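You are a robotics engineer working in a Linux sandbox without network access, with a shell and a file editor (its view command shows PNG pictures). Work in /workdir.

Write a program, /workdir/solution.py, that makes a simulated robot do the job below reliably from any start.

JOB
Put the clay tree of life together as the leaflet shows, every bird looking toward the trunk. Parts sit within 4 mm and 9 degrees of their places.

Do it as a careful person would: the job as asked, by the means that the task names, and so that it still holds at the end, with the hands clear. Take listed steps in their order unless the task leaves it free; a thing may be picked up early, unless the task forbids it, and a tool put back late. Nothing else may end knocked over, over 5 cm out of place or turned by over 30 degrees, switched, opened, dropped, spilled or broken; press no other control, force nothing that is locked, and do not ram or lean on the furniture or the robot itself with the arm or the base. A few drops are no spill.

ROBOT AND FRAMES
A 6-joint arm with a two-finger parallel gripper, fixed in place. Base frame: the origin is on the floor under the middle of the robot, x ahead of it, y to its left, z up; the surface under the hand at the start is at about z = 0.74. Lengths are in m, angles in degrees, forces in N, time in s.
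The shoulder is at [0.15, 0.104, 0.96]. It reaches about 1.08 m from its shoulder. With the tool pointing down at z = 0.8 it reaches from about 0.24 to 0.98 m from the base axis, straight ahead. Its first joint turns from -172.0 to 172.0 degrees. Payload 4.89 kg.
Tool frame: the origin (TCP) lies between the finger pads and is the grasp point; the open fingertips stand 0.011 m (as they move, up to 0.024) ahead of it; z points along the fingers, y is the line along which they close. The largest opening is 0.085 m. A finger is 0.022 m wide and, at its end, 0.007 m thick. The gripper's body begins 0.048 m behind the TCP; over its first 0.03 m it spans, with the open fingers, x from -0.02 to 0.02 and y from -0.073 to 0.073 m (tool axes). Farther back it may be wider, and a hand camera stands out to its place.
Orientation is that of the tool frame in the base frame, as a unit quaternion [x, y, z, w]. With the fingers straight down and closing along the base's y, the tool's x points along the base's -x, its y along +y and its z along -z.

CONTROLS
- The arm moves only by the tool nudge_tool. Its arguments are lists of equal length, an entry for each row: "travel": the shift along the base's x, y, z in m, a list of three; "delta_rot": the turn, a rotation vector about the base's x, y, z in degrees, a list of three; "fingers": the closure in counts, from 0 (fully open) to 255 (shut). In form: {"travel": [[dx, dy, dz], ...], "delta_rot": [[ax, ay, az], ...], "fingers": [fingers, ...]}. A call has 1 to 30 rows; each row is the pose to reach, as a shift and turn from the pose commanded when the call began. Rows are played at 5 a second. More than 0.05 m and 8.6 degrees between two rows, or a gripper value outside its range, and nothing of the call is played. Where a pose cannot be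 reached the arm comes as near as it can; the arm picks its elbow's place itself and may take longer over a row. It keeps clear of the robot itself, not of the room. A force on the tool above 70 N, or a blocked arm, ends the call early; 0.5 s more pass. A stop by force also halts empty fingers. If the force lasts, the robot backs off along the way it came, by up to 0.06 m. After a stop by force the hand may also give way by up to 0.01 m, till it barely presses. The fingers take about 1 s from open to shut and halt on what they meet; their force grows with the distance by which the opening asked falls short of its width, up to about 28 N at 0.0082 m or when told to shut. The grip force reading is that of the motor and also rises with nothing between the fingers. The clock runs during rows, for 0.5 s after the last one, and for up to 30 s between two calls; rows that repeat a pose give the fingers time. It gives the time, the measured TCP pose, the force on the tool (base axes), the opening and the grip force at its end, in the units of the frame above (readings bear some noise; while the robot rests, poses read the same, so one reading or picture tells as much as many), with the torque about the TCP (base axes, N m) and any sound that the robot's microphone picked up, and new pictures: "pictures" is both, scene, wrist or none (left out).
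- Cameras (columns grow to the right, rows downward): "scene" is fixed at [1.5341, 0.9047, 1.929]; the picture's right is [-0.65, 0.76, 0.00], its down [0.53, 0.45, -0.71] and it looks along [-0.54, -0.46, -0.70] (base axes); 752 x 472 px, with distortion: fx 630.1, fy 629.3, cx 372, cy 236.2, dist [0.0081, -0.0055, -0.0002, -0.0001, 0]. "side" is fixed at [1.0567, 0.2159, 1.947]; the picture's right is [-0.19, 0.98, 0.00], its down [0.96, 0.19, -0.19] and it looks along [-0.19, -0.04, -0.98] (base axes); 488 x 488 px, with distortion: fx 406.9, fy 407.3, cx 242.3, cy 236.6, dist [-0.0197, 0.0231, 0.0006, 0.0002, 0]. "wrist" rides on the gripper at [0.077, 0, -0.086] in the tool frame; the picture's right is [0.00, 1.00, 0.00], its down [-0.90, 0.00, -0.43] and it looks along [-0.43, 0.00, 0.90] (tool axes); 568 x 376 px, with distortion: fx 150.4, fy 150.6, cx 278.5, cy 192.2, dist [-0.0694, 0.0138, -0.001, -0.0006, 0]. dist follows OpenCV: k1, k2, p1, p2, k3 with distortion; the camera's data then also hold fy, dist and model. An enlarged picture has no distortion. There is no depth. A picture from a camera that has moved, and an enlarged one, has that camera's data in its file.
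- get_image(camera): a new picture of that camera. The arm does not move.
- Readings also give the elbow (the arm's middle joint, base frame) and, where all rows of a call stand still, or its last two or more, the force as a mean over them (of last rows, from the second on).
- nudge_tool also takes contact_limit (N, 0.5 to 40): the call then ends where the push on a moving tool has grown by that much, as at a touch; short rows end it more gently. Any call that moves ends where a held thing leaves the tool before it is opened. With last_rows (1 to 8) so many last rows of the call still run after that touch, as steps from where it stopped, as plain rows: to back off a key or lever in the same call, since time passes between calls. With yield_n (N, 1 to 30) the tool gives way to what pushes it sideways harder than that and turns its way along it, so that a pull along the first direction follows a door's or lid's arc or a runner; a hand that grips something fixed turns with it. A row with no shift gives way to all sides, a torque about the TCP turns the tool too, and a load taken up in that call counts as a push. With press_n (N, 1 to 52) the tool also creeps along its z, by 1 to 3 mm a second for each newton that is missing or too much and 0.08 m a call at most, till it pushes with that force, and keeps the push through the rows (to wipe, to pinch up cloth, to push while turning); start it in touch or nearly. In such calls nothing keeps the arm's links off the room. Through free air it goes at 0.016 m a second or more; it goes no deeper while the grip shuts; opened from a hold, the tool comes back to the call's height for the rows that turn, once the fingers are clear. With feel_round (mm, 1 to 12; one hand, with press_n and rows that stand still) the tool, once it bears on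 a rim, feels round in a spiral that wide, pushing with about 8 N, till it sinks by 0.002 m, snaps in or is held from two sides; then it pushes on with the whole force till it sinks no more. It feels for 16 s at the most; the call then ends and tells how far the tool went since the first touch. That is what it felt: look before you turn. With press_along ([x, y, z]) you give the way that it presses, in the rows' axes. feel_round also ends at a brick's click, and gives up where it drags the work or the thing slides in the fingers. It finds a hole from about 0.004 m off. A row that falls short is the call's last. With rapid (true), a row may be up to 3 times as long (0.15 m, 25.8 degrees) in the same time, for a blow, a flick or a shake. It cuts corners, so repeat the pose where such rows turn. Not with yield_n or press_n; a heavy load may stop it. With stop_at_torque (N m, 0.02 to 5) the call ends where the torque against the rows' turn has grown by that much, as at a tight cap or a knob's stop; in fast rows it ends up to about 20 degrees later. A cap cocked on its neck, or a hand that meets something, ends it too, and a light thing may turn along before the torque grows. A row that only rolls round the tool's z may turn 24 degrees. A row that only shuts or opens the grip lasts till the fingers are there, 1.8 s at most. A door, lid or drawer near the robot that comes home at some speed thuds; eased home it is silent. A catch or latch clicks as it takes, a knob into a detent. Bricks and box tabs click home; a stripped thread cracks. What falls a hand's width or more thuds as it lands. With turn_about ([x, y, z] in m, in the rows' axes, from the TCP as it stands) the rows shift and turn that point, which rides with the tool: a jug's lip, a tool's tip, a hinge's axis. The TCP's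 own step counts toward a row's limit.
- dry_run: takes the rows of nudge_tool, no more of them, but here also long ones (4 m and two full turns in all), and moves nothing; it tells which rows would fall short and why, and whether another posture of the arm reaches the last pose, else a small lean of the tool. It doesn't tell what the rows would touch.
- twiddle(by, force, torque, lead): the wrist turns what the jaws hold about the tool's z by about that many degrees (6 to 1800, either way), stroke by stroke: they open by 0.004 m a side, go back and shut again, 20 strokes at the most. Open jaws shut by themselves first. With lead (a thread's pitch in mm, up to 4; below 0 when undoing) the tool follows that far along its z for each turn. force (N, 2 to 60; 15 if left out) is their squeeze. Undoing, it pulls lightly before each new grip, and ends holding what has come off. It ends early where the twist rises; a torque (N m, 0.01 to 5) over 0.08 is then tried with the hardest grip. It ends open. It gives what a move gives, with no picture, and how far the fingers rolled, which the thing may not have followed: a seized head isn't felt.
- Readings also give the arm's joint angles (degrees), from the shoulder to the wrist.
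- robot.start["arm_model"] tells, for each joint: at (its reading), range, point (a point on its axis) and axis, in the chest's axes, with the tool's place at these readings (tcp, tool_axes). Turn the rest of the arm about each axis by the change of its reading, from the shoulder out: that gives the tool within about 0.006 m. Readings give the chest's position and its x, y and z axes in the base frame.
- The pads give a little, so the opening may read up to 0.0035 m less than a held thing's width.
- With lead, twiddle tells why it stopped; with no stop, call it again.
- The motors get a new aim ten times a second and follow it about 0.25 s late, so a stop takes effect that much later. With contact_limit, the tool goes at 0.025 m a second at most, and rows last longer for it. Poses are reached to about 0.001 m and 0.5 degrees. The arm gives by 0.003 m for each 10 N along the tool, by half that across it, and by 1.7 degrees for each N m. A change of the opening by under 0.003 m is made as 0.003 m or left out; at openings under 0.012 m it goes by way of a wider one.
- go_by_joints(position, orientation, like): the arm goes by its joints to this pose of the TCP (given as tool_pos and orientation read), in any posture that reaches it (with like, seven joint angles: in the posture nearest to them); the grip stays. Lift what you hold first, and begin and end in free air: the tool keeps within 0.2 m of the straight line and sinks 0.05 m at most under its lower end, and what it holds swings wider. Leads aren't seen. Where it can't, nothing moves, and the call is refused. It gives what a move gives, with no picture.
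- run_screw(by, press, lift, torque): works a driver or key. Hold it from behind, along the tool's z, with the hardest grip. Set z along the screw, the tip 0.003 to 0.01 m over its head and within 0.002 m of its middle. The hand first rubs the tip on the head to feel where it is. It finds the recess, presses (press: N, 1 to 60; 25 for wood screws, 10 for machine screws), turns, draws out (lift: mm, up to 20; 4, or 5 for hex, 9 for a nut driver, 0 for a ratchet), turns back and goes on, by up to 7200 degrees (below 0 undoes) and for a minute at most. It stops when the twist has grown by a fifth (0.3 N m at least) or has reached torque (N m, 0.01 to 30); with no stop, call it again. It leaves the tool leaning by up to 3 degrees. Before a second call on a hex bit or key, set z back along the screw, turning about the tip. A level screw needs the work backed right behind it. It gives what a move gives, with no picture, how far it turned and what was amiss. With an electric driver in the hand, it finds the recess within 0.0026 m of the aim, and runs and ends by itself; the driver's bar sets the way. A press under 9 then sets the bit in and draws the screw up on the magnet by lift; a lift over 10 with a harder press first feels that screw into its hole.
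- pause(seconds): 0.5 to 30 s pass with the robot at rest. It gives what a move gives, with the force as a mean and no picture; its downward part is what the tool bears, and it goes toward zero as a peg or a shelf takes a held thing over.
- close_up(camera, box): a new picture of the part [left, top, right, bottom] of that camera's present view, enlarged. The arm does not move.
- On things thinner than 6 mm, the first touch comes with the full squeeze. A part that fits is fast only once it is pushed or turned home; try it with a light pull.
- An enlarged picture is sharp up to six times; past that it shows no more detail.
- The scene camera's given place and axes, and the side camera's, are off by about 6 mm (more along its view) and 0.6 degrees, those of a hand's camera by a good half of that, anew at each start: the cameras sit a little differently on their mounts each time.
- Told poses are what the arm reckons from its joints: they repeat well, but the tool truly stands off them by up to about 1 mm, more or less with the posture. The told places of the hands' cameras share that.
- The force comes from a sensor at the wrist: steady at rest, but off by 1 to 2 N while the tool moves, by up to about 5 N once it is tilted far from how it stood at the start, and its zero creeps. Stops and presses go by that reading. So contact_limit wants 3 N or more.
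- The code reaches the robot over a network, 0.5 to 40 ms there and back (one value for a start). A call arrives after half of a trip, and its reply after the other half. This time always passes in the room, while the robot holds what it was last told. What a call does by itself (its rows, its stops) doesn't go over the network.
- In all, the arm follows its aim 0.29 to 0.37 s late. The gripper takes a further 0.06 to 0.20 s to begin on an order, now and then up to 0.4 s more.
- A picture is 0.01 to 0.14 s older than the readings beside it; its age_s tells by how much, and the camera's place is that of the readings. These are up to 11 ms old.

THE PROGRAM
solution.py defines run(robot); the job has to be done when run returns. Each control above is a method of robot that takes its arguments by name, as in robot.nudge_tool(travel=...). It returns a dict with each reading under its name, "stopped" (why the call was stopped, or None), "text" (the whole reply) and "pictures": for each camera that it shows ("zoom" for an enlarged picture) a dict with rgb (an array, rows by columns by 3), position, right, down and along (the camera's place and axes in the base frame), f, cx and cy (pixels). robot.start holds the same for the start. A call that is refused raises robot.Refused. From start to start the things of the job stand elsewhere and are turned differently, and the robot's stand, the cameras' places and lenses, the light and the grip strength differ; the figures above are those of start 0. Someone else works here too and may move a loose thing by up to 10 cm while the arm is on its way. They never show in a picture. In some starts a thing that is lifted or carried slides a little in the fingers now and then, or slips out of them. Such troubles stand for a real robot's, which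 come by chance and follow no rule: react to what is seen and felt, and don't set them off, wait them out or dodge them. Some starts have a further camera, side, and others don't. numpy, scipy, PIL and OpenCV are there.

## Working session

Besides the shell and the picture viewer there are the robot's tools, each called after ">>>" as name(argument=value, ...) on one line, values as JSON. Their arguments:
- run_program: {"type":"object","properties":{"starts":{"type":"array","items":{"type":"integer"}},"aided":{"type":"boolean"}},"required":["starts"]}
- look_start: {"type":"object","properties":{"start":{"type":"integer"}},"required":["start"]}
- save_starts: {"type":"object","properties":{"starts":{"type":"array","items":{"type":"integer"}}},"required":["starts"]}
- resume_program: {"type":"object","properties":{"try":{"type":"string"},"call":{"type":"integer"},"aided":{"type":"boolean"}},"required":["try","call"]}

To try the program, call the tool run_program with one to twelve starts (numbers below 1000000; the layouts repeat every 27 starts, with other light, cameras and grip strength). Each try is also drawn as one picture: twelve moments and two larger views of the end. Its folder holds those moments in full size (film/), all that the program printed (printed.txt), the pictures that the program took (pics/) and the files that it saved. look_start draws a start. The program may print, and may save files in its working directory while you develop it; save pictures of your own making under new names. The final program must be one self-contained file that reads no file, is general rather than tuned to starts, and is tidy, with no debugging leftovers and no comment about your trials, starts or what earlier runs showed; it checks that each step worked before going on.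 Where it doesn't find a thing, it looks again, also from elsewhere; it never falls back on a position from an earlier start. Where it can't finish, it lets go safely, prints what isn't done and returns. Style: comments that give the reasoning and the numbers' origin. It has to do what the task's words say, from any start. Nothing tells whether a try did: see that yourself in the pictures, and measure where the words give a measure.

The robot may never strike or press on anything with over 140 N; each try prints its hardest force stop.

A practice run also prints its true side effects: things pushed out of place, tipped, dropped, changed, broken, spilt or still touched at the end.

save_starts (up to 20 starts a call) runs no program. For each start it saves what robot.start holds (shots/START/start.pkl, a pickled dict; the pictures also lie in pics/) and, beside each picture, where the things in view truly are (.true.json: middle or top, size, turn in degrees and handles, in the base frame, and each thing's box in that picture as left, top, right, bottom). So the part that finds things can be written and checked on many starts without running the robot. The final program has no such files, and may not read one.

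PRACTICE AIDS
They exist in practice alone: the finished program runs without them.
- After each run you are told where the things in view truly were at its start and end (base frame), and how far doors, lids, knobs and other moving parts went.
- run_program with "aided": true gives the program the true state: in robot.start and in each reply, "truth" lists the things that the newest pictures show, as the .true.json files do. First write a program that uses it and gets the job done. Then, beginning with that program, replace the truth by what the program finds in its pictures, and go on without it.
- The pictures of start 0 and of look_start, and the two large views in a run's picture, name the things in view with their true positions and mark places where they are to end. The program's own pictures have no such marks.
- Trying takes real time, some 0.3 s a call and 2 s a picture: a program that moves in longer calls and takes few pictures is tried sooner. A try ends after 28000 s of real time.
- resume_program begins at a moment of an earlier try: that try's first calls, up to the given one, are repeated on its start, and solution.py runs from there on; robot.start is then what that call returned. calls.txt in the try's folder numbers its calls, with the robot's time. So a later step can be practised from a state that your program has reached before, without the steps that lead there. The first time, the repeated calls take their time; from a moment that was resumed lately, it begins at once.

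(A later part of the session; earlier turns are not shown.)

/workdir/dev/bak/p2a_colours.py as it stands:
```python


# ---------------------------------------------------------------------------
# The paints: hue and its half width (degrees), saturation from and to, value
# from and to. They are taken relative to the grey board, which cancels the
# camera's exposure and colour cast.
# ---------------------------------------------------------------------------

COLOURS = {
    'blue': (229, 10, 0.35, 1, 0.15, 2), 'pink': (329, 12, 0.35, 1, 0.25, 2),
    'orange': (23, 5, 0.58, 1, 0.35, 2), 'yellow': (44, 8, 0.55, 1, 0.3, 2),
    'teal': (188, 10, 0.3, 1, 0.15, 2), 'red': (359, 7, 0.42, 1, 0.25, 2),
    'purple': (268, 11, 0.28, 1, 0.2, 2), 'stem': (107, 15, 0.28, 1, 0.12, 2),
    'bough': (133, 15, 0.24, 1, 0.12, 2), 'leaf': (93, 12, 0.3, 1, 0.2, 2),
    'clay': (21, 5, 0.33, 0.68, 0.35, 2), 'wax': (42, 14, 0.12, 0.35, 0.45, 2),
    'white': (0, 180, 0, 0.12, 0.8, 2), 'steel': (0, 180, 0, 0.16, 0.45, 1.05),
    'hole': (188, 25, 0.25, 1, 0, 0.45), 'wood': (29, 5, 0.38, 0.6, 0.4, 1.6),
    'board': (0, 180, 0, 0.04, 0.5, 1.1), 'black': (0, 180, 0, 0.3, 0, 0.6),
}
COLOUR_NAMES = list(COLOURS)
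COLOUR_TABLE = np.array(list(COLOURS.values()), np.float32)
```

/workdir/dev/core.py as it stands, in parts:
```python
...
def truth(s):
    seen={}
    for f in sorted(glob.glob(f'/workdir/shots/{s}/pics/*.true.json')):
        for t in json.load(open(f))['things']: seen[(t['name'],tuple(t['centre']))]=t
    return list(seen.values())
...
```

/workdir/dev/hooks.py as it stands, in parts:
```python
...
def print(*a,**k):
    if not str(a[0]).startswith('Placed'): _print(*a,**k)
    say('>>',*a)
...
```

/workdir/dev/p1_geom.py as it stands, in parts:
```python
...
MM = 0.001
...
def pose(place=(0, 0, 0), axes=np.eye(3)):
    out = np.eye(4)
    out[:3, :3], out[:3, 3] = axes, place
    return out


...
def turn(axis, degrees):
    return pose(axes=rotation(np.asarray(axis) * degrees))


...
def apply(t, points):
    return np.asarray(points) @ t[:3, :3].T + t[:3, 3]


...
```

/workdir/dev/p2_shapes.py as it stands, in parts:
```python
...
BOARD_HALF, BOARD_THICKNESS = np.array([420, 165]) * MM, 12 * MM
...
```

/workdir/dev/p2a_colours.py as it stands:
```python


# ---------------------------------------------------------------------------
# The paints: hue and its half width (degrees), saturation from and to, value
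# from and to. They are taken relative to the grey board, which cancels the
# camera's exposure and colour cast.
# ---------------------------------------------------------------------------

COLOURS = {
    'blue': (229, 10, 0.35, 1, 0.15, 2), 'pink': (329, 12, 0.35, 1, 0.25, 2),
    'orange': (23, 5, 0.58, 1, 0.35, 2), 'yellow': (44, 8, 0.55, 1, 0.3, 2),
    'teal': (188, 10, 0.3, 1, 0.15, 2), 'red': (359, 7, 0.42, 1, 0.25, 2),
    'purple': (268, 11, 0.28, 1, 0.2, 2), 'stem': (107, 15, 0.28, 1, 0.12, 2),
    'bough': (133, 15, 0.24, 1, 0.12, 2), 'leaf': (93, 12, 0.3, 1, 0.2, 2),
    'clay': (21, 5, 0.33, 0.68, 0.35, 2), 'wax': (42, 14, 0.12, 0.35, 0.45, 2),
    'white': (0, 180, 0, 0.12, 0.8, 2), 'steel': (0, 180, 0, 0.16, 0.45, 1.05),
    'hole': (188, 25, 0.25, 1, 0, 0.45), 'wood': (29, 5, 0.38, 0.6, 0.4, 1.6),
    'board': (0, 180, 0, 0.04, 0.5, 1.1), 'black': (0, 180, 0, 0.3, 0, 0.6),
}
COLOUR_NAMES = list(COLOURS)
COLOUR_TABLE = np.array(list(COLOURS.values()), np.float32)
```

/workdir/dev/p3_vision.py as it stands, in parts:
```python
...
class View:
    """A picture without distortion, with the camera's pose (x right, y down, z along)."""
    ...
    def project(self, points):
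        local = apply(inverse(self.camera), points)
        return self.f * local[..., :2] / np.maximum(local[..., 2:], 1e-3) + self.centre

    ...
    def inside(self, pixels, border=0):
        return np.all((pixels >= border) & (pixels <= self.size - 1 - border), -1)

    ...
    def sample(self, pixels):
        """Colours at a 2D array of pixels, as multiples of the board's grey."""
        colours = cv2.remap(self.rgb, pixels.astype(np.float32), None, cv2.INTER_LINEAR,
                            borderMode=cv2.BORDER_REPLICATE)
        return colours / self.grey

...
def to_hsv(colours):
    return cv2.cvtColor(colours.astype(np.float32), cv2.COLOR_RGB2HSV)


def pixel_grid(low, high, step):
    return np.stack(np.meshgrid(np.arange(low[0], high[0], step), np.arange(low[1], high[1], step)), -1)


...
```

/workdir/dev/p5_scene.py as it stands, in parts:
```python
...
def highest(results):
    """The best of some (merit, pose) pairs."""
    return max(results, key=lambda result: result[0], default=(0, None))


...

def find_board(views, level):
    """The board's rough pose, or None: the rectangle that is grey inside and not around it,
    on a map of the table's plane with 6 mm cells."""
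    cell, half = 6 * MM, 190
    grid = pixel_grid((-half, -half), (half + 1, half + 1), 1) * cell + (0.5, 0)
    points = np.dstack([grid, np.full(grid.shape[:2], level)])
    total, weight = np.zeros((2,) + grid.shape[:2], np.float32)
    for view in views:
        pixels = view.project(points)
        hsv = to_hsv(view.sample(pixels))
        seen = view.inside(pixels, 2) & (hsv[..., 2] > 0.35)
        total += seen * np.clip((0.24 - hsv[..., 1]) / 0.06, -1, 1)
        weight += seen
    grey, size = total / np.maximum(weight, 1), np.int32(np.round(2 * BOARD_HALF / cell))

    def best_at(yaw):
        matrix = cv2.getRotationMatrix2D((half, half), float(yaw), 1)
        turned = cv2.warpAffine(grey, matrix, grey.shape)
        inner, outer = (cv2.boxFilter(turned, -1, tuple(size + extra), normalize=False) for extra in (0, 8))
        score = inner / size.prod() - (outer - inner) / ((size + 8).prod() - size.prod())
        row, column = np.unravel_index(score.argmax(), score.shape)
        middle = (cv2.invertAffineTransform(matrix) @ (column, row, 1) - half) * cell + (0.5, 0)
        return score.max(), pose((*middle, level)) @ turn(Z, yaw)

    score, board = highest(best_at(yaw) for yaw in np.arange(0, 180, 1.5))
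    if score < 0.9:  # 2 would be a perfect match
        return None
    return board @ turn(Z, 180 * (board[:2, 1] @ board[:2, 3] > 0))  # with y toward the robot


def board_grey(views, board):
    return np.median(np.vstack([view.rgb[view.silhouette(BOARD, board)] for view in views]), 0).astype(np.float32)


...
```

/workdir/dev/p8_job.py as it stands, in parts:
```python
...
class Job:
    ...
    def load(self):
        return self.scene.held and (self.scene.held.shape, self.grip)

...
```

```bash
cd /workdir/dev; sed -n 300,560p p8_job.py; cat t_audit.py t_board.py t_plan.py rv.py devlib.py
```

```text
        """Measures a part on the tree and returns the share of its edges that match. It stands
        level at the height that the parts below give it, which one view could not tell as well.
        A bough may have swung by some degrees in the play of its joints; a trunk hardly shows its spin."""
        thing, start = slot.thing, upright(slot.thing.place)
        if slot.parent:
            start[2, 3] = slot.seat()[2, 3]
        info = trust((0.5, 0.5, 0.03), (0.03, 0.03, 0.1 if 'trunk' in thing.kind.name else 2))
        best = None
        for twist in (0, 2, -2, 4, -4) if 'bough' in thing.kind.name else (0,):
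            self.relocate(slot, start @ turn(Z, twist))
            found = fit(thing.shape, thing.place, views, self.scene.shapes(thing), (4, 2, 1), info=info)
            best = found if best is None or found.agreement > best.agreement + 0.05 else best
            if best.agreement > 0.75:
                break
        self.relocate(slot, best.place if best.agreement > 0.35 else start)
        return best.agreement if best.count > 20 else 0.5  # what is hidden is taken on trust

    def views_of_tree(self):
        """Views of the whole tree from both of its broad sides."""
        foot = self.scene.foot.place
        top = max(slot.thing.centre[2] for slot in [self.root] + self.steps if slot.thing) - foot[2, 3] + 0.04
        box = apply(foot, cube(Z * top / 2, (0.16, 0.04, top / 2)))
        return [view for side in (90, -90) for view in
                self.look_from(apply(foot, Z * top * 0.6), 0.3, heading(foot[:3, 0]) + side, 42, box)]

    def follow_tree(self, views):
        """Finds the foot anew after it has been moved, and its spin by the parts on it."""
        scene, foot = self.scene, self.scene.foot
        tree = [slot.thing for slot in [self.root] + self.steps if slot.thing]
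        others = scene.later(tree)
        merit, place = others.find_one(foot.kind, others.clues(views))
        if merit < 0.5:
            raise GiveUp('the foot was not found again')
        self.relocate(self.root, place)
        views = self.views_of_tree() if tree[1:] else self.views_round_foot()
        self.refit(self.root, views)

        def match(place):
            change = place @ inverse(foot.place)
            return sum(fit(t.shape, change @ t.place, views, (), (3, 2), info=trust(1, 1)).agreement for t in tree[1:])

        spun = [foot.place @ turn(Z, spin) for spin in range(0, 360, 30)]
        self.relocate(self.root, max(spun, key=match) if tree[1:] else tenon_direction(foot.place, views))

    def audit(self):
        """Checks the tree from two sides. Slots whose parts are gone are emptied, and a part that
        left the fingers may have dropped into its slot. Returns the slots whose parts sit badly."""
        scene, views, due = self.scene, self.views_of_tree(), self.due()
        if due and due.parent.thing and due.kind in scene.missing():
            self.register(due, Thing(due.kind, due.seat()))
            scene.things.append(due.thing)
        filled, askew = [slot for slot in self.steps if slot.thing], []
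        for slot in filled:
            thing = slot.thing
            self.refit(slot, views)
            if any(other.parent is slot for other in filled):
                continue  # the parts that it carries vouch for it
            found = fit(thing.shape, thing.place, views, scene.shapes(thing), (4, 2, 1), info=trust(2, 2))
            if found.agreement > 0.5 and slot.admits(found.place):
                continue
            if slot is due or scene.has_vanished(thing, views):
                scene.things.remove(thing)
                slot.thing = None
            elif found.count > 100:
                askew.append(slot)
        return askew

    # ----- Building -----

    def due(self):
        return next((slot for slot in self.steps if slot.thing is None), None)

    def register(self, slot, thing):
        slot.thing, thing.slot = thing, slot

    def mount(self, move, slot):
        """Puts the thing in the fingers into its slot."""
        arm, thing, grasp = self.arm, self.scene.held, move.grasp
        way_round = turn(Z, heading((inverse(slot.seat()) @ move.goal)[:3, 0]))
        height = hover_height(thing.kind, grasp)
        for aim in self.AIMS:
            tool = slot.seat() @ way_round @ inverse(self.grip)
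            # A pitched hand waits back along its fingers, or the part would hide its seat.
            if not (grasp.pitch > 0 and self.travel(shifted(tool, tool[:3, 2] * height / tool[2, 2]))):
                self.go(shifted(tool, Z * height))
            view, agreement = self.look_at_load(cube(slot.seat()[:3, 3], (0.022, 0.022, 0.012)))
            if agreement < 0.35:
                raise Mishap(f'the {thing.kind.name} is not in the fingers as it should be')
            if self.refit(slot.parent, [view]) < 0.35:
                raise Mishap(f'the {slot.parent.kind.name} is no longer where it was')
            tool = slot.seat() @ way_round @ inverse(self.grip)
            inward = unit((self.scene.foot.place - slot.seat())[:3, 3] * (1, 1, 0)) if slot.lever else X
            tool = shifted(tool, (aim[0] * inward + aim[1] * np.cross(Z, inward)) * MM)
            if self.room().along(tool, grasp.opening, Z * height) < 0.5 * MM:
                raise Mishap(f'the {thing.kind.name} has slid too far in the fingers')
            arm.follow([shifted(tool, Z * height)], 0.015)
            if self.insert(tool, slot):
                break
            arm.follow([shifted(tool, Z * height)], 0.012)
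        else:
            raise Mishap(f'the {thing.kind.name} would not go in')
        self.straighten(slot)
        self.register(slot, thing)
        self.let_go(height)
        if self.refit(slot, [self.look_at(thing)]) < 0.35 or not slot.admits(thing.place):
            raise Mishap(f'the {thing.kind.name} does not sit right')

    def insert(self, tool, slot):
        """Lowers the part onto its joint; True if it went all the way. The push lets the bevels
        guide it, and stays at a third of what tips the foot (12 N at the long bough's end)."""
        arm = self.arm
        arm.home_in(shifted(tool, Z * (slot.depth + 2 * MM)))
        arm.feel(shifted(tool, -Z * MM), 0.8 * MM, np.interp(slot.lever, (0.05, 0.135), (8, 4)))
        gap = arm.tool[2, 3] - tool[2, 3]
        return gap < 4 * MM and self.move.grasp.holds_at(arm.width) and (slot.lever < 0.06 or self.is_on(slot, gap))

    def is_on(self, slot, gap):
        """Far out, a part that misses its joint just tips the tree in the play of its joints,
        and the hand feels nothing. So a view has to tell whether the part below has given way."""
        scene, below, seat = self.scene, slot.parent.thing, slot.seat()[:3, 3]
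        view = self.arm.look(cube(seat + Z * 0.015, (0.06, 0.06, 0.02)), self.load)
        pivot = scene.foot.place[:3, 3] + Z * 0.6 * (seat[2] - scene.level)
        fits = []
        for drop in (-gap, slot.depth - gap):
            tipped = about(pivot, unit(np.cross(Z, seat - pivot)), np.degrees(drop / slot.lever))
            others = [(t.shape, tipped @ t.place) for t in scene.things if t.slot and t is not below]
            fits.append(fit(below.shape, tipped @ below.place, [view], others, (2, 1),
                            info=trust((1, 1, 0.03), (0.03, 0.03, 2))))
        return fits[0].count < 25 or fits[0].agreement > fits[1].agreement + 0.15

    def straighten(self, slot):
        """Swings a bough that has turned in the play of its joints back in line with the foot,
        by a part far out on it that the hand still holds. One degree is 2.4 mm at the cups."""
        foot, bough = self.scene.foot.place, slot.parent.thing.place
        twist = wrap(2 * (heading(bough[:3, 0]) - heading(foot[:3, 0]))) / 2
        if abs(slot.offset[0, 3]) > 0.06 and abs(twist) > 0.8:
            back = about(foot[:3, 3], Z, -twist)
            if not self.arm.feel(back @ self.arm.aim, 0.8 * MM, 3):
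                self.relocate(slot.parent, back @ bough)

    def shift(self, things):
        """Moves one of these things to a free place on the board; False if none can be moved."""
        things = [thing for thing in things if thing.shifts < 4]
        moves = [self.planner(thing).onto_board() for thing in things]
        if not any(moves):
            moves = [self.planner(thing).turned_over_board() for thing in things if thing.tilt > 30]
        if not any(moves):
            return False
        move = min(filter(None, moves), key=lambda move: move.cost + move.thing.shifts)
        if self.take(move):
            move.thing.shifts += 1
            self.set_down(move)
        return True

    def make_room(self):
        """Moves away a loose part that the tree would hang over by the time of its turn; False if there is none."""
        scene = self.scene
        for thing in scene.loose():
            last = max(i for i, slot in enumerate(self.steps) if slot.kind is thing.kind)
            tree = [Thing(slot.kind, slot.seat()) for slot in self.steps[:last] if slot.thing is None]
            rest = [other for other in scene.loose() if other is not thing]
            if abs(apply(inverse(scene.foot.place), thing.centre)[1]) < 0.13 and thing.shifts < 2:
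                cost = self.planner(thing, scene.later(rest, tree)).grasp_cost(4)
                if cost > self.planner(thing, scene.later(rest)).grasp_cost(3) + 1 and self.shift([thing]):
                    return True
        return False

    def advance(self, slot):
        """Does the next thing that brings a part into this slot."""
        scene = self.scene
        for thing in scene.loose():
            if thing.doubtful:
                return self.inspect(thing)
        if 'trunk' in slot.kind.name and slot not in self.cleared:
            if self.make_room():
                return
            self.cleared.add(slot)
            if slot.parent is not self.root:
                self.audit()  # the last chance to mend the lower tier
            return
        things = scene.loose(slot.kind)
        if not things:
            raise Mishap(f'the {slot.kind.name} was not found')
        moves = [self.planner(thing).onto_tree(slot) for thing in things]
        if any(moves):
            move = min(filter(None, moves), key=lambda move: move.cost)
            if self.take(move):
                self.mount(move, slot)
                self.strangers = 0
                print(f'Placed the {slot.kind.name}.')
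        elif not self.shift(things) and not any(self.shift([other]) for other in scene.neighbours(things)):
            raise GiveUp(f'the {slot.kind.name} cannot be taken')

    def empty_hand(self):
        """Sets down what the fingers still hold."""
        arm, scene = self.arm, self.scene
        if scene.held:
            scene.held.place = arm.tool @ self.grip
            move = self.planner(scene.held).out_of_hand(self.move)
            if move is None:
                raise GiveUp(f'there is no room to set the {scene.held.kind.name} down')
            self.set_down(move)

    def recover(self):
        """Takes stock after a mishap: the fingers, the foot, the tree and the table."""
        arm, scene = self.arm, self.scene
        if scene.held:
            arm.move_fingers(0)
            if not self.move.grasp.holds_at(arm.width):
                scene.held = None
        views = self.overview(0)
        if self.refit(self.root, views) < 0.6:
            self.follow_tree(views)
        if self.steps[0].thing or self.steps[0].kind in scene.missing():
            self.audit()
        self.survey(views)
        self.empty_hand()

    def build(self):
        self.first_survey()
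        mishaps = dict.fromkeys(self.steps + [None], 0)
        troubled = False
        for _ in range(120):
            slot = self.due()
            try:
                if troubled:
                    self.recover()
                elif slot:
                    self.advance(slot)
                else:
                    askew = self.audit()
                    if not self.due():
                        return askew
                troubled = False
            except Mishap as mishap:
                mishaps[slot] += 1
                if mishaps[slot] > 6:
                    raise GiveUp(mishap)
                print(f'Looking again: {mishap}.')
                troubled = True
        raise GiveUp('it took too many tries')

    def withdraw(self):
        """Leaves the hand empty, and high above everything."""
        arm = self.arm
        self.empty_hand()
        self.travel(shifted(arm.aim, Z * max(self.scene.level + 0.4 - arm.aim[2, 3], 0)))


def run(robot):
    job = Job(robot)
    try:
        askew = ', '.join(slot.kind.name for slot in job.build())
        print(f'All parts are on, but these may not sit right: {askew}.' if askew else 'The tree is complete.')
    except (GiveUp, Mishap) as reason:
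        left = ', '.join(slot.kind.name for slot in job.steps if slot.thing is None)
        print(f'Stopped because {reason}. Not placed: {left}.')
    try:
        job.withdraw()
    except (GiveUp, Mishap) as reason:
        print(f'The hand could not withdraw: {reason}.')
from rv import *
import types
def job_from(v):
    J=Job.__new__(Job); sc=v.scene(); J.scene=sc; J.root=Slot('foot',None,0,0,0); J.steps=leaflet_steps(J.root)
    for t in sc.things: t.place=pose(t.place[:3,3],Rotation.from_matrix(t.place[:3,:3]).as_matrix())
    J.register(J.root,sc.foot)
    for s,i in zip(J.steps,v.d['slots']):
        if i is not None: J.register(s,sc.things[i])
    return J
if __name__=='__main__':
  for a in sys.argv[1:]:
    run,n=a.split(':'); n=int(n); vs=[rv(run,n-1),rv(run,n)]; J=job_from(vs[0]); J.views_of_tree=lambda:vs
    print(a,[s.kind.name for s in J.audit()],J.due() and J.due().kind.name)
    sc=J.scene
    for s in J.steps:
        t=s.thing
        if t and not any(o.parent is s and o.thing for o in J.steps):
            f=fit(t.shape,t.place,vs,sc.shapes(t),(4,2,1),info=trust(2,2)); off=inverse(s.seat())@f.place
            cl=[Clues(v,sc.screens()) for v in vs]
            def mer(p): return fit(t.shape,p,vs,sc.shapes(t),(2,),info=trust(1,2)).agreement+colour_match(t.shape,p,cl,1.5*MM)[0]/2
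            print(f'   {t.kind.name:14s} {f.agreement:.2f}/{f.count} {np.linalg.norm(off[:3,3])*1000:.1f}mm {angle(off[:3,2],Z):.1f}d  merit {mer(t.place):.2f}  elsewhere',*[f'{mer(t.place@pose(d)):.2f}' for d in ((0,0.03,0),(0,-0.03,0),(0,0,0.012),(0,0,0.005))])
from core import *
ref=pickle.load(open('boards.pkl','rb')) if 0 else None
D={**pickle.load(open('sa.pkl','rb')),**pickle.load(open('sb.pkl','rb'))}
import os
for s in sorted(map(int,os.listdir('/workdir/shots'))):
    S=pickle.load(open(f'/workdir/shots/{s}/start.pkl','rb'))
    c=[t['centre'] for t in truth(s) if t['name']=='short candle']; lb=[t for t in truth(s) if t['name']=='long bough']
    out=[]
    for names in (('scene',),('scene','side')):
        vs=[View(S['pictures'][n]) for n in names if n in S['pictures']]
        b=find_board(vs,0.752)
        out.append('None' if b is None else f'{np.linalg.norm(apply(b,(0,-0.085,0))[:2]-np.mean(c,0)[:2])*1000:4.0f}mm ({b[0,3]:.2f},{b[1,3]:.2f}) {heading(b[:3,0]):.0f}')
    print(s,*out,sep='  |  ')
from core import *
SH=np.array([0.06,0,0.96])
rng=np.random.default_rng(0); worst=0
for _ in range(200):
    a=np.array([0,10,82,0,0,0])+rng.uniform(-1,1,6)*(100,60,55,60,60,160)
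    p=Posture(tool_at(a,SH),SH)
    if p.valid: worst=max(worst,abs(p.angles-a).max()) if abs(p.angles-a).max()<5 else worst
print('fk/ik',worst)
D={**pickle.load(open('sa.pkl','rb')),**pickle.load(open('sb.pkl','rb'))}
def early(sc,steps,now):
    for t in sc.loose():
        mine=[s for s in steps if s.kind is t.kind and s.thing is None][-1]
        extra=[Thing(s.kind,s.seat()) for s in steps[:steps.index(mine)] if s.thing is None]
        if Planner(sc.later([u for u in sc.loose() if u is not t],extra),SH,t).grasp_cost(4)>Planner(sc.later([u for u in sc.loose() if u is not t]),SH,t).grasp_cost(3)+1:
            t0=time.time();P=Planner(sc,SH,t); m=P.onto_board() or (t.tilt>30 and P.turned_over_board())
            print('EARLY',t.kind.name,round(t.tilt),m and (round(m.cost,1),m.grasp.azimuth,m.grasp.pitch,m.grasp.width,m.grasp.manner,np.round(apply(inverse(sc.board),m.goal[:3,3]),2)),round(time.time()-t0,1))
            if m: t.place=m.goal
for s in map(int,sys.argv[1:]):
    b,lf,th=D[s]; sc=Scene(b); sc.leaflet=lf; sc.things=[Thing(KINDS[k],p) for k,p in th]
    root=Slot('foot',None,0,0,0); root.thing=sc.things[0]; root.thing.slot=root
    print('--- layout',s)
    steps=leaflet_steps(root)
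    for slot in steps:
        t0=time.time(); log=[]
        for attempt in range(4):
            if attempt==0 and 'trunk' in slot.kind.name: early(sc,steps,slot)
            ms=[m for m in (Planner(sc,SH,t).onto_tree(slot) for t in sc.loose(slot.kind)) if m]
            if ms:
                m=min(ms,key=lambda m:m.cost); g=m.grasp
                log.append(f'TREE c={m.cost:.1f} az={g.azimuth} p={g.pitch} w={g.width*1000:.0f} roll {Posture(m.thing.place@g.tool,SH).angles[5]:.0f}>{Posture(m.goal@g.tool,SH).angles[5]:.0f}')
                m.thing.place=slot.seat(); m.thing.slot=slot; slot.thing=m.thing; break
            ms=[m for m in (Planner(sc,SH,t).onto_board() for t in sc.loose(slot.kind)) if m]; tag='BOARD'
            if not ms:
                ms=[m for m in (Planner(sc,SH,t).turned_over_board() for t in sc.loose(slot.kind) if t.tilt>30) if m]; tag='TURN'
            if not ms: log.append('STUCK'); break
            m=min(ms,key=lambda m:m.cost); g=m.grasp
            log.append(f'{tag} c={m.cost:.1f} az={g.azimuth} p={g.pitch} w={g.width*1000:.0f} m={g.manner} tilt={m.thing.tilt:.0f} r={np.linalg.norm((m.thing.centre-SH)[:2]):.2f}')
            m.thing.place=m.goal
        if slot.thing is None:
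            t=sc.loose(slot.kind)[0]; log.append(str(np.round(apply(inverse(b),t.centre),3))); t.place=slot.seat(); t.slot=slot; slot.thing=t
        print(f'{slot.kind.name:14s} {time.time()-t0:5.1f}s',' | '.join(log))
from core import *
class RV(View):
    def __init__(s,d):
        s.rgb=cv2.imdecode(d['rgb'],1); s.f=d['f']; s.centre=d['centre']; s.told=d['told']; s.camera=d['camera']; s.hand=d['hand']; s.grey=d['grey']
        s.size=np.array(s.rgb.shape[1::-1]); s.screens=[(hand_shape(round(d['width']/MM)),s.hand)]; s.d=d
    def scene(s):
        sc=Scene(s.d['board']); sc.leaflet=s.d['leaflet']; sc.things=[Thing(KINDS[k],p) for k,p,_ in s.d['things']]
        for t,(_,_,on) in zip(sc.things,s.d['things']): t.slot=True if on else None
        if s.d['held']: s.held=sc.things[s.d['held'][2]]; s.held.place=s.hand@s.d['held'][1]
        return sc
_c={}
def rv(run,n):
    if run not in _c: _c[run]=pickle.load(open(glob.glob(f'/workdir/runs/{run}*')[0]+'/views.pkl','rb'))
    return RV(_c[run]['views'][n])
def over(v,k=1):
    im=cv2.resize(v.rgb,None,fx=k,fy=k,interpolation=cv2.INTER_CUBIC); sc=v.scene(); sh=sc.shapes()
    for i,(s,p) in enumerate(sh):
        if s is LEAFLET: continue
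        o=outline(v,s,p,v.screens+sh[:i]+sh[i+1:],60)
        if o is None: continue
        for q in o[0]: cv2.circle(im,tuple(int(round(a*4)) for a in (q+0.5)*k-0.5),2,(255,0,255),-1,cv2.LINE_AA,2)
    return im
if __name__=='__main__':
    L=[]
    for a in sys.argv[2:]:
        run,ns=a.split(':')
        for n in ns.split(','):
            raw=n.endswith('r'); v=rv(run,int(n.rstrip('r'))); L.append(dict(rgb=v.rgb if raw else over(v),name=f'{run} v{n} t={v.d["t"]:.0f}'))
    sheet(L,'/tmp/m.png',int(sys.argv[1]),crop=False)
import pickle,sys,json,glob,os,time
HERE=os.path.dirname(os.path.abspath(__file__))
def src(*names): return '\n'.join(open(os.path.join(HERE,n)).read() for n in names)
```

```bash
cd /workdir/dev; export OMP_NUM_THREADS=1 OPENBLAS_NUM_THREADS=1; cat core.py; python - <<'E'
import pickle,cv2,numpy as np
ims=[]
for s in [32,13,109,54,60,66,83,90,111,115,116,119]:
    S=pickle.load(open(f'/workdir/shots/{s}/start.pkl','rb'))
    im=cv2.resize(S['pictures']['scene']['rgb'],(470,295)).copy(); cv2.putText(im,str(s),(5,20),0,0.7,(255,0,0),2); ims.append(im)
cv2.imwrite('/tmp/m.png',np.vstack([np.hstack(ims[i:i+3]) for i in range(0,12,3)])[...,::-1])
E
```

```text
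from devlib import *
exec(src('p1_geom.py','p2a_colours.py','p2_shapes.py','p3_vision.py','p4_body.py','p5_scene.py','p6_plan.py','p7_arm.py','p8_job.py'))
from sheet import sheet
def truth(s):
    seen={}
    for f in sorted(glob.glob(f'/workdir/shots/{s}/pics/*.true.json')):
        for t in json.load(open(f))['things']: seen[(t['name'],tuple(t['centre']))]=t
    return list(seen.values())
def draw(v,items,k=1):
    im=cv2.resize(v.rgb,None,fx=k,fy=k,interpolation=cv2.INTER_CUBIC)
    for sh,pl in items:
        o=outline(v,sh,pl,v.screens,60)
        if o is None: continue
        for p in o[0]: cv2.circle(im,tuple(int(round(a*4)) for a in (p+0.5)*k-0.5),2,(255,0,255),-1,cv2.LINE_AA,2)
    return im
```

View /tmp/m.png

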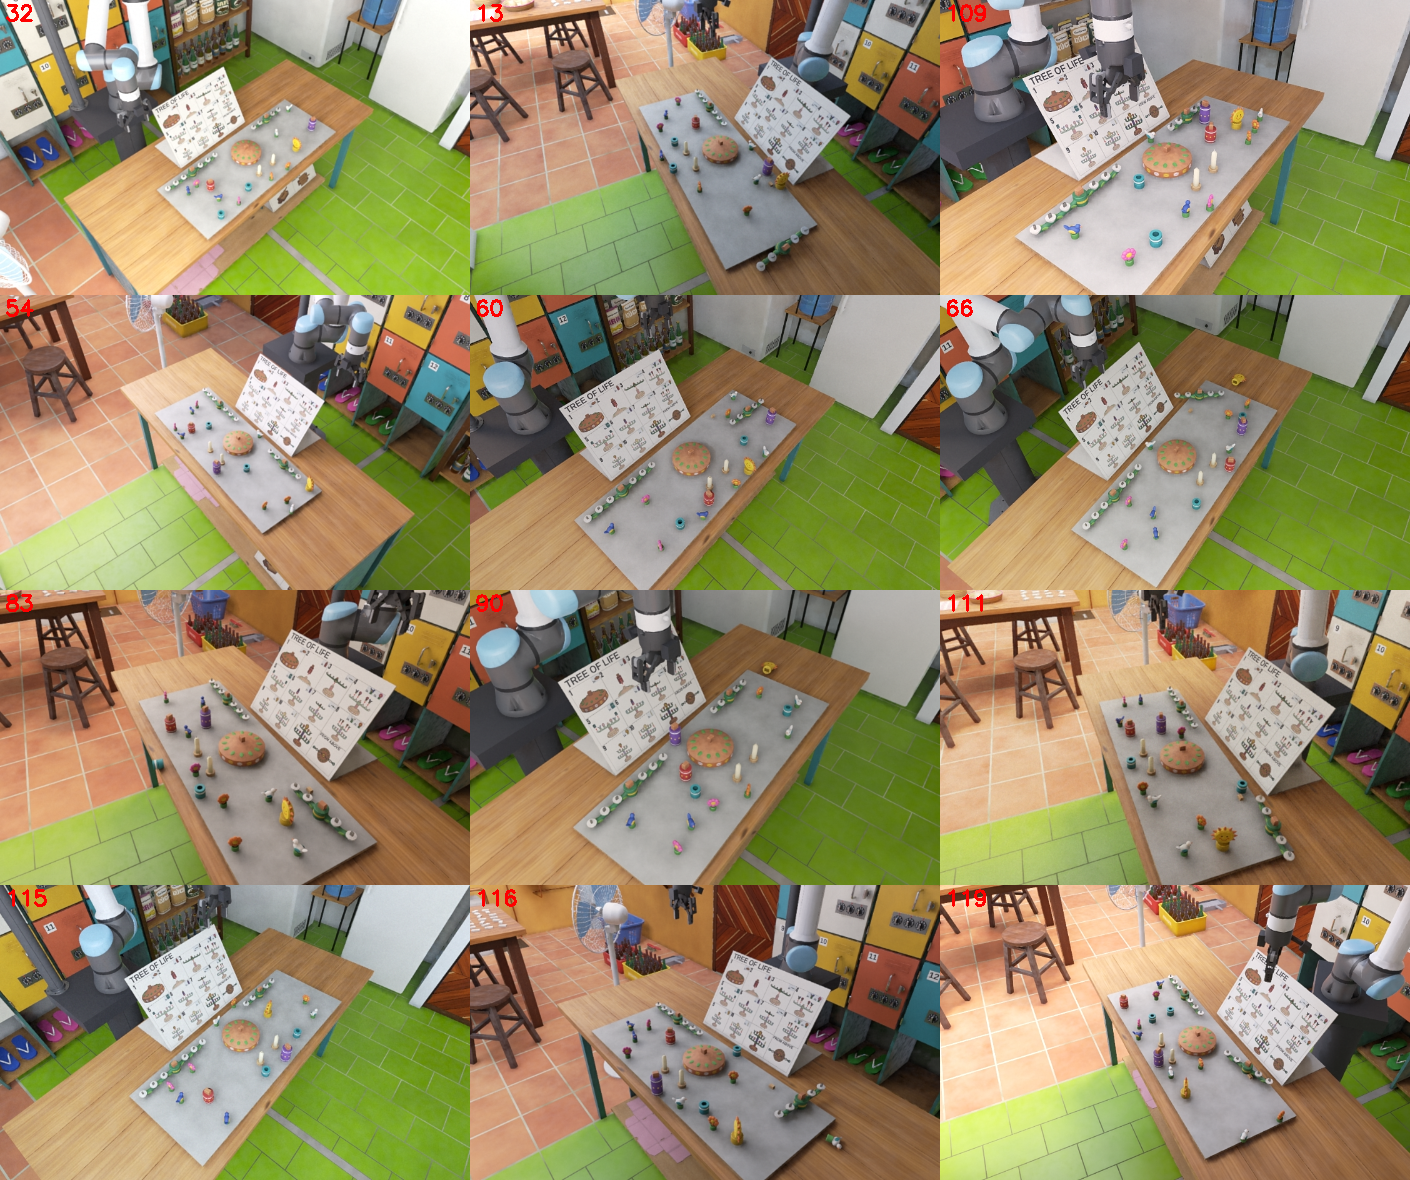

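```bash
cd /workdir/dev; export OMP_NUM_THREADS=1 OPENBLAS_NUM_THREADS=1; python - <<'E'
s=open('p5_scene.py').read()
a=s.index('def find_board'); b=s.index('def board_grey')
s=s[:a]+'''def find_board(views, level, shoulder):
    """The board's rough pose, or None: the rectangle in the arm's reach that is grey inside
    and has wood around it, on a map of the table's plane with 6 mm cells."""
    cell, half = 6 * MM, 230
    grid = pixel_grid((-half, -half), (half + 1, half + 1), 1) * cell
    points = np.dstack([grid + shoulder[:2], np.full(grid.shape[:2], level)])
    grey, wood, weight = np.zeros((3,) + grid.shape[:2], np.float32)
    for view in views:
        pixels = view.project(points)
        hue, saturation, value = np.moveaxis(to_hsv(view.sample(pixels)), -1, 0)
        seen, pale = view.inside(pixels, 2) & (value > 0.35), np.clip((0.24 - saturation) / 0.06, -1, 1)
        grey += seen * pale
        wood += seen * np.where(abs(hue - 29) < 14, -pale, -np.maximum(pale, 0))
        weight += seen
    maps, size = np.dstack([grey, wood]) / np.maximum(weight, 1)[..., None], np.int32(np.round(2 * BOARD_HALF / cell))
    in_reach = abs(np.linalg.norm(grid, axis=2) - 0.65) < 0.3

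    def best_at(yaw):
        matrix = cv2.getRotationMatrix2D((half, half), float(yaw), 1)
        turned = cv2.warpAffine(maps, matrix, in_reach.shape)
        inner, outer = (cv2.boxFilter(turned, -1, tuple(size + extra), normalize=False) for extra in (0, 8))
        score = in_reach * (inner[..., 0] / size.prod() + (outer - inner)[..., 1] / ((size + 8).prod() - size.prod()))
        row, column = np.unravel_index(score.argmax(), score.shape)
        middle = (cv2.invertAffineTransform(matrix) @ (column, row, 1) - half) * cell + shoulder[:2]
        return score.max(), pose((*middle, level)) @ turn(Z, yaw)

    score, board = highest(best_at(yaw) for yaw in np.arange(0, 180, 1.5))
    SC[0]=score
    if score < 0.8:  # 2 would be a perfect match
        return None
    return board @ turn(Z, 180 * (board[:2, 1] @ board[:2, 3] > 0))  # with y toward the robot


'''+s[b:]
open('p5_scene.py','w').write(s)
t=open('t_board.py').read().replace("find_board(vs,0.752)","find_board(vs,0.752,np.array([0.06,0,0.96]))").replace("import os","import os,core; core.SC=SC=[0]").replace("out.append('None' if b is None else f'","out.append(f'None {SC[0]:.2f}' if b is None else f'{SC[0]:.2f} ")
open('t_board.py','w').write(t)
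E
time python t_board.py
```

```text
0  |  1.52   18mm (0.78,0.26) 90  |  1.39   14mm (0.77,0.26) 90
1  |  1.38   13mm (0.68,0.11) 88  |  1.39    6mm (0.67,0.13) 90
2  |  1.58   16mm (0.68,0.29) 90  |  1.27   12mm (0.68,0.28) 90
3  |  1.36   18mm (0.67,0.19) 88  |  1.43    8mm (0.67,0.22) 88
4  |  1.49   18mm (0.65,0.24) 90  |  1.45   14mm (0.66,0.24) 90
5  |  1.61    6mm (0.73,0.24) 90  |  1.59    2mm (0.73,0.24) 90
6  |  1.47    5mm (0.68,0.30) 92  |  1.57    5mm (0.68,0.30) 92
7  |  1.42    4mm (0.68,0.13) 90  |  1.51    4mm (0.68,0.13) 88
8  |  1.41   14mm (0.78,0.17) 90  |  1.38   14mm (0.78,0.17) 90
9  |  1.45    6mm (0.67,0.24) 92  |  1.54    6mm (0.67,0.24) 92
10  |  1.37   26mm (0.73,0.15) 90  |  1.31    8mm (0.73,0.13) 90
11  |  1.40   21mm (0.57,0.48) 136  |  1.32   15mm (0.57,0.48) 136
12  |  1.40    9mm (0.78,0.26) 90  |  1.35    9mm (0.78,0.26) 90
13  |  1.19   18mm (0.68,0.21) 90  |  1.31    4mm (0.67,0.22) 90
32  |  1.52   25mm (0.71,0.23) 92  |  1.20    4mm (0.73,0.23) 90
54  |  1.38   17mm (0.75,0.26) 90  |  1.21   12mm (0.77,0.28) 90
55  |  1.44   12mm (0.67,0.13) 90  |  1.39    8mm (0.68,0.13) 88
56  |  1.01   30mm (0.65,0.25) 90  |  1.22    5mm (0.67,0.27) 90
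57  |  1.38    9mm (0.68,0.21) 87  |  1.27    6mm (0.68,0.21) 87
58  |  1.29    9mm (0.66,0.22) 92  |  1.31    8mm (0.67,0.23) 92
59  |  1.41   14mm (0.72,0.25) 90  |  1.53   10mm (0.73,0.25) 90
60  |  1.54   14mm (0.68,0.29) 92  |  1.57    5mm (0.68,0.30) 92
61  |  1.47    7mm (0.67,0.13) 88  |  1.55   10mm (0.67,0.13) 90
62  |  1.47   14mm (0.79,0.19) 92  |  1.42    6mm (0.79,0.19) 90
63  |  1.43   13mm (0.68,0.23) 92  |  1.54    3mm (0.68,0.24) 92
64  |  1.39   15mm (0.73,0.12) 90  |  1.45    8mm (0.73,0.13) 90
65  |  1.57   11mm (0.55,0.47) 136  |  1.50    5mm (0.56,0.47) 136
66  |  1.64   17mm (0.79,0.28) 90  |  1.55    9mm (0.78,0.28) 90
67  |  1.27    9mm (0.66,0.23) 90  |  1.35    5mm (0.67,0.23) 90
81  |  1.41   23mm (0.79,0.28) 90  |  1.21   15mm (0.78,0.28) 90
82  |  1.57    9mm (0.68,0.12) 90  |  1.41    6mm (0.68,0.13) 90
83  |  1.51    2mm (0.67,0.28) 90  |  1.56    7mm (0.67,0.28) 90
84  |  1.44   13mm (0.67,0.22) 90  |  1.45   17mm (0.67,0.22) 88
85  |  1.63    6mm (0.67,0.22) 90  |  1.50    5mm (0.67,0.23) 92
86  |  1.57    2mm (0.73,0.24) 90  |  1.56    2mm (0.73,0.24) 90
87  |  1.27   18mm (0.69,0.30) 92  |  1.09   17mm (0.69,0.30) 92
88  |  1.29    5mm (0.68,0.13) 90  |  1.44    5mm (0.68,0.13) 90
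89  |  1.15   41mm (0.77,0.14) 90  |  1.37   13mm (0.77,0.19) 90
90  |  1.41    3mm (0.67,0.24) 90  |  1.51   12mm (0.67,0.25) 92
91  |  1.51   15mm (0.73,0.12) 90  |  1.43    9mm (0.73,0.12) 90
92  |  1.48    8mm (0.57,0.47) 136  |  1.60    8mm (0.57,0.47) 136
93  |  1.48    4mm (0.78,0.26) 90  |  1.57    4mm (0.77,0.27) 90
94  |  1.36   14mm (0.65,0.22) 90  |  1.34    4mm (0.67,0.22) 90
108  |  1.60   38mm (0.78,0.31) 90  |  1.25   38mm (0.78,0.31) 90
109  |  1.38    5mm (0.68,0.13) 88  |  None 0.64
110  |  1.63    2mm (0.67,0.28) 90  |  1.62    2mm (0.67,0.28) 90
111  |  1.37    6mm (0.68,0.21) 87  |  1.52    6mm (0.68,0.21) 87
112  |  1.54   12mm (0.67,0.24) 90  |  1.29    6mm (0.67,0.23) 90
113  |  1.44   13mm (0.74,0.23) 92  |  1.44   10mm (0.73,0.23) 90
114  |  1.46   17mm (0.66,0.32) 92  |  1.32    5mm (0.67,0.31) 92
115  |  1.65   13mm (0.69,0.13) 88  |  1.56    7mm (0.68,0.13) 88
116  |  1.48    7mm (0.79,0.18) 92  |  1.46    6mm (0.79,0.18) 90
117  |  1.25   14mm (0.67,0.25) 90  |  1.36   12mm (0.67,0.25) 92
119  |  1.57    6mm (0.56,0.46) 136  |  1.61    6mm (0.56,0.46) 136
real	0m41.756s
user	0m49.757s
sys	0m5.865s
```

```bash
cd /workdir/dev; python - <<'E'
import pickle,cv2,numpy as np
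ims=[]
for s in [109,108,87]:
    S=pickle.load(open(f'/workdir/shots/{s}/start.pkl','rb'))
    im=cv2.resize(S['pictures']['side']['rgb'],(400,400)).copy(); cv2.putText(im,str(s),(5,20),0,0.7,(255,0,0),2); ims.append(im)
cv2.imwrite('/tmp/m.png',np.hstack(ims)[...,::-1])
E
```

```text
(no output)
```

View /tmp/m.png

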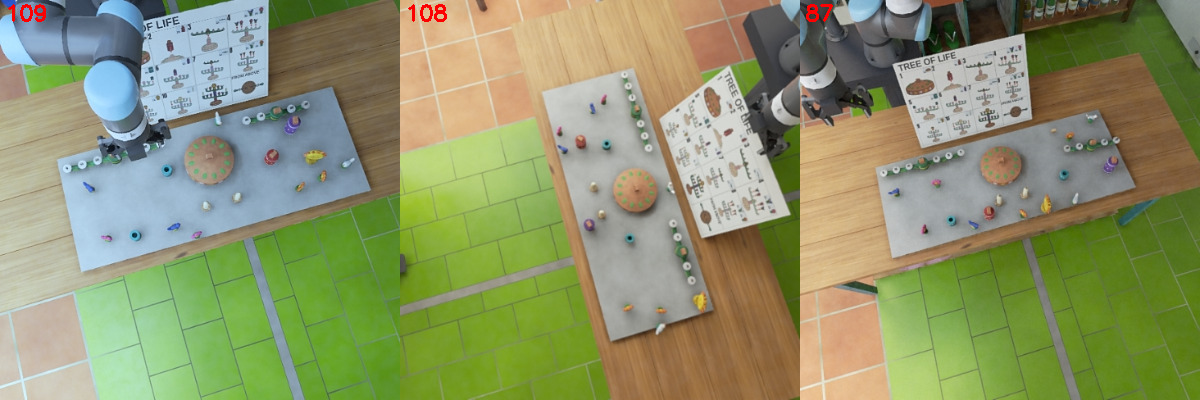

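```bash
cd /workdir/dev; export OMP_NUM_THREADS=1 OPENBLAS_NUM_THREADS=1; python - <<'E'
s=open('p5_scene.py').read()
a=s.index('def find_board'); b=s.index('def board_grey')
s=s[:a]+'''def find_board(views, level, shoulder):
    """(merit, rough pose) of the board: the rectangle in the arm's reach that is grey inside and has
    wood around it, on a map of the table's plane with 6 mm cells. A perfect match would get 2."""
    cell, half = 6 * MM, 230
    grid = pixel_grid((-half, -half), (half + 1, half + 1), 1) * cell
    points = np.dstack([grid + shoulder[:2], np.full(grid.shape[:2], level)])
    grey, wood, weight = np.zeros((3,) + grid.shape[:2], np.float32)
    for view in views:
        pixels = view.project(points)
        colours = view.sample(pixels)
        hue, _, value = np.moveaxis(to_hsv(colours), -1, 0)
        warmth = 1 - colours[..., 2] / np.maximum(value, 0.01)  # under any cast the board has little of it
        seen, pale = view.inside(pixels, 2) & (value > 0.35), np.clip((0.24 - warmth) / 0.06, -1, 1)
        grey += seen * pale
        wood += seen * np.where(abs(hue - 30) < 16, -pale, -np.maximum(pale, 0))
        weight += seen
    maps, size = np.dstack([grey, wood]) / np.maximum(weight, 1)[..., None], np.int32(np.round(2 * BOARD_HALF / cell))
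    in_reach = abs(np.linalg.norm(grid, axis=2) - 0.65) < 0.3

    def best_at(yaw):
        matrix = cv2.getRotationMatrix2D((half, half), float(yaw), 1)
        turned = cv2.warpAffine(maps, matrix, in_reach.shape)
        inner, outer = (cv2.boxFilter(turned, -1, tuple(size + extra), normalize=False) for extra in (0, 8))
        score = in_reach * (inner[..., 0] / size.prod() + (outer - inner)[..., 1] / ((size + 8).prod() - size.prod()))
        row, column = np.unravel_index(score.argmax(), score.shape)
        middle = (cv2.invertAffineTransform(matrix) @ (column, row, 1) - half) * cell + shoulder[:2]
        return score.max(), pose((*middle, level)) @ turn(Z, yaw)

    merit, board = highest(best_at(yaw) for yaw in np.arange(0, 180, 1.5))
    return merit, board @ turn(Z, 180 * (board[:2, 1] @ (board[:3, 3] - shoulder)[:2] > 0))  # y toward the robot


'''+s[b:]
open('p5_scene.py','w').write(s)
open('t_board.py','w').write('''from core import *
import os
for s in sorted(map(int,os.listdir('/workdir/shots'))):
    S=pickle.load(open(f'/workdir/shots/{s}/start.pkl','rb'))
    c=[t['centre'] for t in truth(s) if t['name']=='short candle']
    out=[]
    for names in (('scene',),('side',),('scene','side')):
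        vs=[View(S['pictures'][n]) for n in names if n in S['pictures']]
        m,b=find_board(vs,0.752,np.array([0.06,0,0.96]))
        out.append(f'{m:.2f} {np.linalg.norm(apply(b,(0,-0.085,0))[:2]-np.mean(c,0)[:2])*1000:3.0f}')
    print(s,*out,sep=' | ',end=' ## ')
''')
E
time python t_board.py
```

```text
0 | 1.56  18 | 1.73   7 | 1.42  14 ## 1 | 1.41  13 | 1.61   8 | 1.42   6 ## 2 | 1.62  16 | 1.53   9 | 1.30  12 ## 3 | 1.40  18 | 1.65   8 | 1.47   8 ## 4 | 1.52  18 | 1.63   6 | 1.48  14 ## 5 | 1.64   6 | 1.69   2 | 1.61   2 ## 6 | 1.52   7 | 1.63   1 | 1.61   5 ## 7 | 1.47   4 | 1.63   4 | 1.55   4 ## 8 | 1.46  14 | 1.53  10 | 1.43  14 ## 9 | 1.48   6 | 1.61   6 | 1.57   6 ## 10 | 1.42  26 | 1.73   4 | 1.34   8 ## 11 | 1.45  21 | 1.64   5 | 1.36  15 ## 12 | 1.44   9 | 1.57   4 | 1.39   9 ## 13 | 1.20  18 | 1.62   4 | 1.32   4 ## 32 | 1.56  25 | 1.57   2 | 1.24   4 ## 54 | 1.41  17 | 1.70  12 | 1.24  12 ## 55 | 1.48  12 | 1.68  13 | 1.43   8 ## 56 | 1.06  30 | 1.78   5 | 1.25   5 ## 57 | 1.44   9 | 1.62  12 | 1.31   5 ## 58 | 1.33   9 | 1.66  12 | 1.35   8 ## 59 | 1.45  14 | 1.73  10 | 1.57  10 ## 60 | 1.58  14 | 1.69   7 | 1.61   5 ## 61 | 1.51   7 | 1.61  10 | 1.59  10 ## 62 | 1.51  14 | 1.65   3 | 1.45   6 ## 63 | 1.47  13 | 1.67   9 | 1.57   3 ## 64 | 1.44  15 | 1.65   7 | 1.50   8 ## 65 | 1.59  11 | 1.68   3 | 1.53   5 ## 66 | 1.68  17 | 1.71   9 | 1.59   9 ## 67 | 1.28   9 | 1.64   5 | 1.36   5 ## 81 | 1.48  23 | 1.70   4 | 1.27  15 ## 82 | 1.63   9 | 1.65  12 | 1.46   6 ## 83 | 1.54   2 | 1.62   7 | 1.59   7 ## 84 | 1.49  13 | 1.61  14 | 1.48  17 ## 85 | 1.66   6 | 1.61   8 | 1.54   5 ## 86 | 1.61   2 | 1.75   7 | 1.59   2 ## 87 | 1.32  18 | 1.68  13 | 1.14  17 ## 88 | 1.33   5 | 1.63   6 | 1.49   5 ## 89 | 1.19  41 | 1.58  13 | 1.39  13 ## 90 | 1.44   3 |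 1.68  12 | 1.54  12 ## 91 | 1.56  15 | 1.71   6 | 1.47   9 ## 92 | 1.54   8 | 1.70   8 | 1.65   8 ## 93 | 1.53   4 | 1.71   4 | 1.60   4 ## 94 | 1.37  14 | 1.65   4 | 1.35   4 ## 108 | 1.68  38 | 1.69   8 | 1.30  32 ## 109 | 1.46   5 | 0.98  16 | 1.16  12 ## 110 | 1.67   2 | 1.78   8 | 1.65   2 ## 111 | 1.40   6 | 1.65   5 | 1.55   6 ## 112 | 1.57  12 | 1.05  10 | 1.30   6 ## 113 | 1.48  13 | 1.77  10 | 1.47  10 ## 114 | 1.51  17 | 1.61   7 | 1.36   5 ## 115 | 1.71  13 | 1.66   7 | 1.60   7 ## 116 | 1.51   7 | 1.62   3 | 1.49   6 ## 117 | 1.29  14 | 1.65  12 | 1.39  12 ## 119 | 1.61   6 | 1.68   5 | 1.65   6 ## 
real	1m15.124s
user	1m27.368s
sys	0m9.891s
```

```bash
cd /workdir/dev; export OMP_NUM_THREADS=1 OPENBLAS_NUM_THREADS=1; ls /workdir/runs | tail -20; tail -25 /workdir/runs/014_start11*/log.txt | cut -c1-260; cat t_x.py
```

```text
012_start1
012_start5
012_start7
012_start9
013_start1
013_start5
013_start7
013_start9
014_start0
014_start10
014_start11
014_start12
014_start13
014_start2
014_start3
014_start32
014_start33
014_start34
014_start4
014_start8
[ 678]    shut 14.1 F(-0.7,-0.4,-0.6)
[ 678]    near v83 0.99/567 (0.1,-0.1,-0.1)(-0.1,0.0,-0.0)
[ 685]    load v84 (-0.6,0.0,-0.0)(0.0,0.6,-0.2) 1.00/443 1.00/446 1.00/448 w 14.1
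[ 685]    refit short bough v84 0.71/176 seat moved (-0.1,-0.1,-0.0)(0.0,-0.0,0.3) twist 0.3
[ 695]    feel from (0.2,0.1,20.2) to (-0.3,-0.0,1.0) F(-1.1,-0.5,-0.6) 
[ 699]    refit sun v85 0.98/534 moved (-0.0,-0.1,0.0)(0.2,-0.0,0.3) off (0.3,0.1,-0.0)(-0.0,0.0,0.1) twist 0.3
[ 699] >> Placed the sun.
[ 699] TAKE candle at (0.590,0.555,0.786) tilt 0 cost 2.5 az 0 pitch 40 w 14 manner 0 way 90 to (0.632,0.341,0.878)
[ 727]    confirm v86 (2.9,-2.5,-0.2)(0.0,0.0,1.0) [0.73] 
[ 737]    shut 14.4 F(-1.0,0.3,0.4)
[ 737]    near v87 0.50/134 (1.8,-1.0,1.2)(-1.1,-0.7,0.3)
[ 740] >> Looking again: there is no free way for the hand.
[ 742]    shut 14.1 F(-1.8,-0.7,-0.6)
[ 756]    refit foot v91 0.74/1111 moved (0.4,-0.6,0.0)(0.0,0.0,0.7) off None twist 0.0
[ 769] AUDIT v93 [] pink flow 0.99/306 1.1mm 0.5d; pink flow 0.98/314 1.3mm 0.4d; blue bird 0.82/281 1.1mm 0.2d; blue bird 0.82/285 1.3mm 0.1d; cup 0.90/505 1.3mm 0.3d; cup 0.98/504 1.3mm 0.4d; orange fl 0.97/437 0.4mm 0.2d; orange fl 0.97/437 0.3mm 0.2d; whit
[ 769] survey v93  MISSING []
[ 780]    load v94 (-3.6,1.5,-0.2)(2.0,-0.4,2.0) 0.40/324 0.26/307 0.98/284 w 14.1
[ 790]    feel from (-0.1,-0.3,10.0) to (-0.1,-0.5,5.7) F(0.3,-0.1,3.2) stopped in row 11: the force on the tool changed by as much 
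[ 794]    confirm v95 (-0.1,-0.4,-0.0)(-0.2,0.1,-2.8) [1.37] 
[ 794] TAKE candle at (0.347,0.641,0.786) tilt 0 cost 2.5 az 0 pitch 40 w 14 manner 0 way 90 to (0.632,0.341,0.878)
[ 794] >> Looking again: there is no free way for the hand.
[ 794]    refit foot v95 0.00/0 moved (-0.0,0.0,0.0)(-0.0,-0.0,-0.0) off None twist 0.0
[ 794] follow_tree v95 (0.5354,0.4346,0.7525) 136.7
[ 794] >> Stopped because the foot was not found again. Not placed: candle, candle.
[ 794] cpu 109.397191903
from t_audit import *
SH=np.array([0.06,0,0.96])
N=len(pickle.load(open('/workdir/runs/014_start10/views.pkl','rb'))['views'])
v=rv('014_start10',N-1); J=job_from(v); sc=J.scene
t=min(sc.loose(KINDS['candle']),key=lambda t:np.linalg.norm(t.centre[:2]-(0.8,0.077)))
R=Room(sc,SH); mount=inverse(v.hand)@v.told
print(N,np.round(Posture(v.hand,SH).angles),np.round(v.hand[:3,3],3),t.centre)
for tool in itertools.islice(R.viewpoints(t.centre,0.22,heading(SH-t.centre)+50,32,mount[:3,3],0.085),2):
    print('goal',np.round(Posture(tool,SH).angles),np.round(tool[:3,3],3))
    for up,down in itertools.product((0,0.05,0.13),repeat=2):
        s,e=shifted(v.hand,Z*up),shifted(tool,Z*down)
        if min(R.at(s,0.085),R.at(e,0.085))<0: continue
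        p=R.route(s,e,0.085,None)
        if p:
            print(up,down); [print(np.round(Posture(q,SH).angles),np.round(q[:3,3],3)) for q in p[::12]]; break
    break
```

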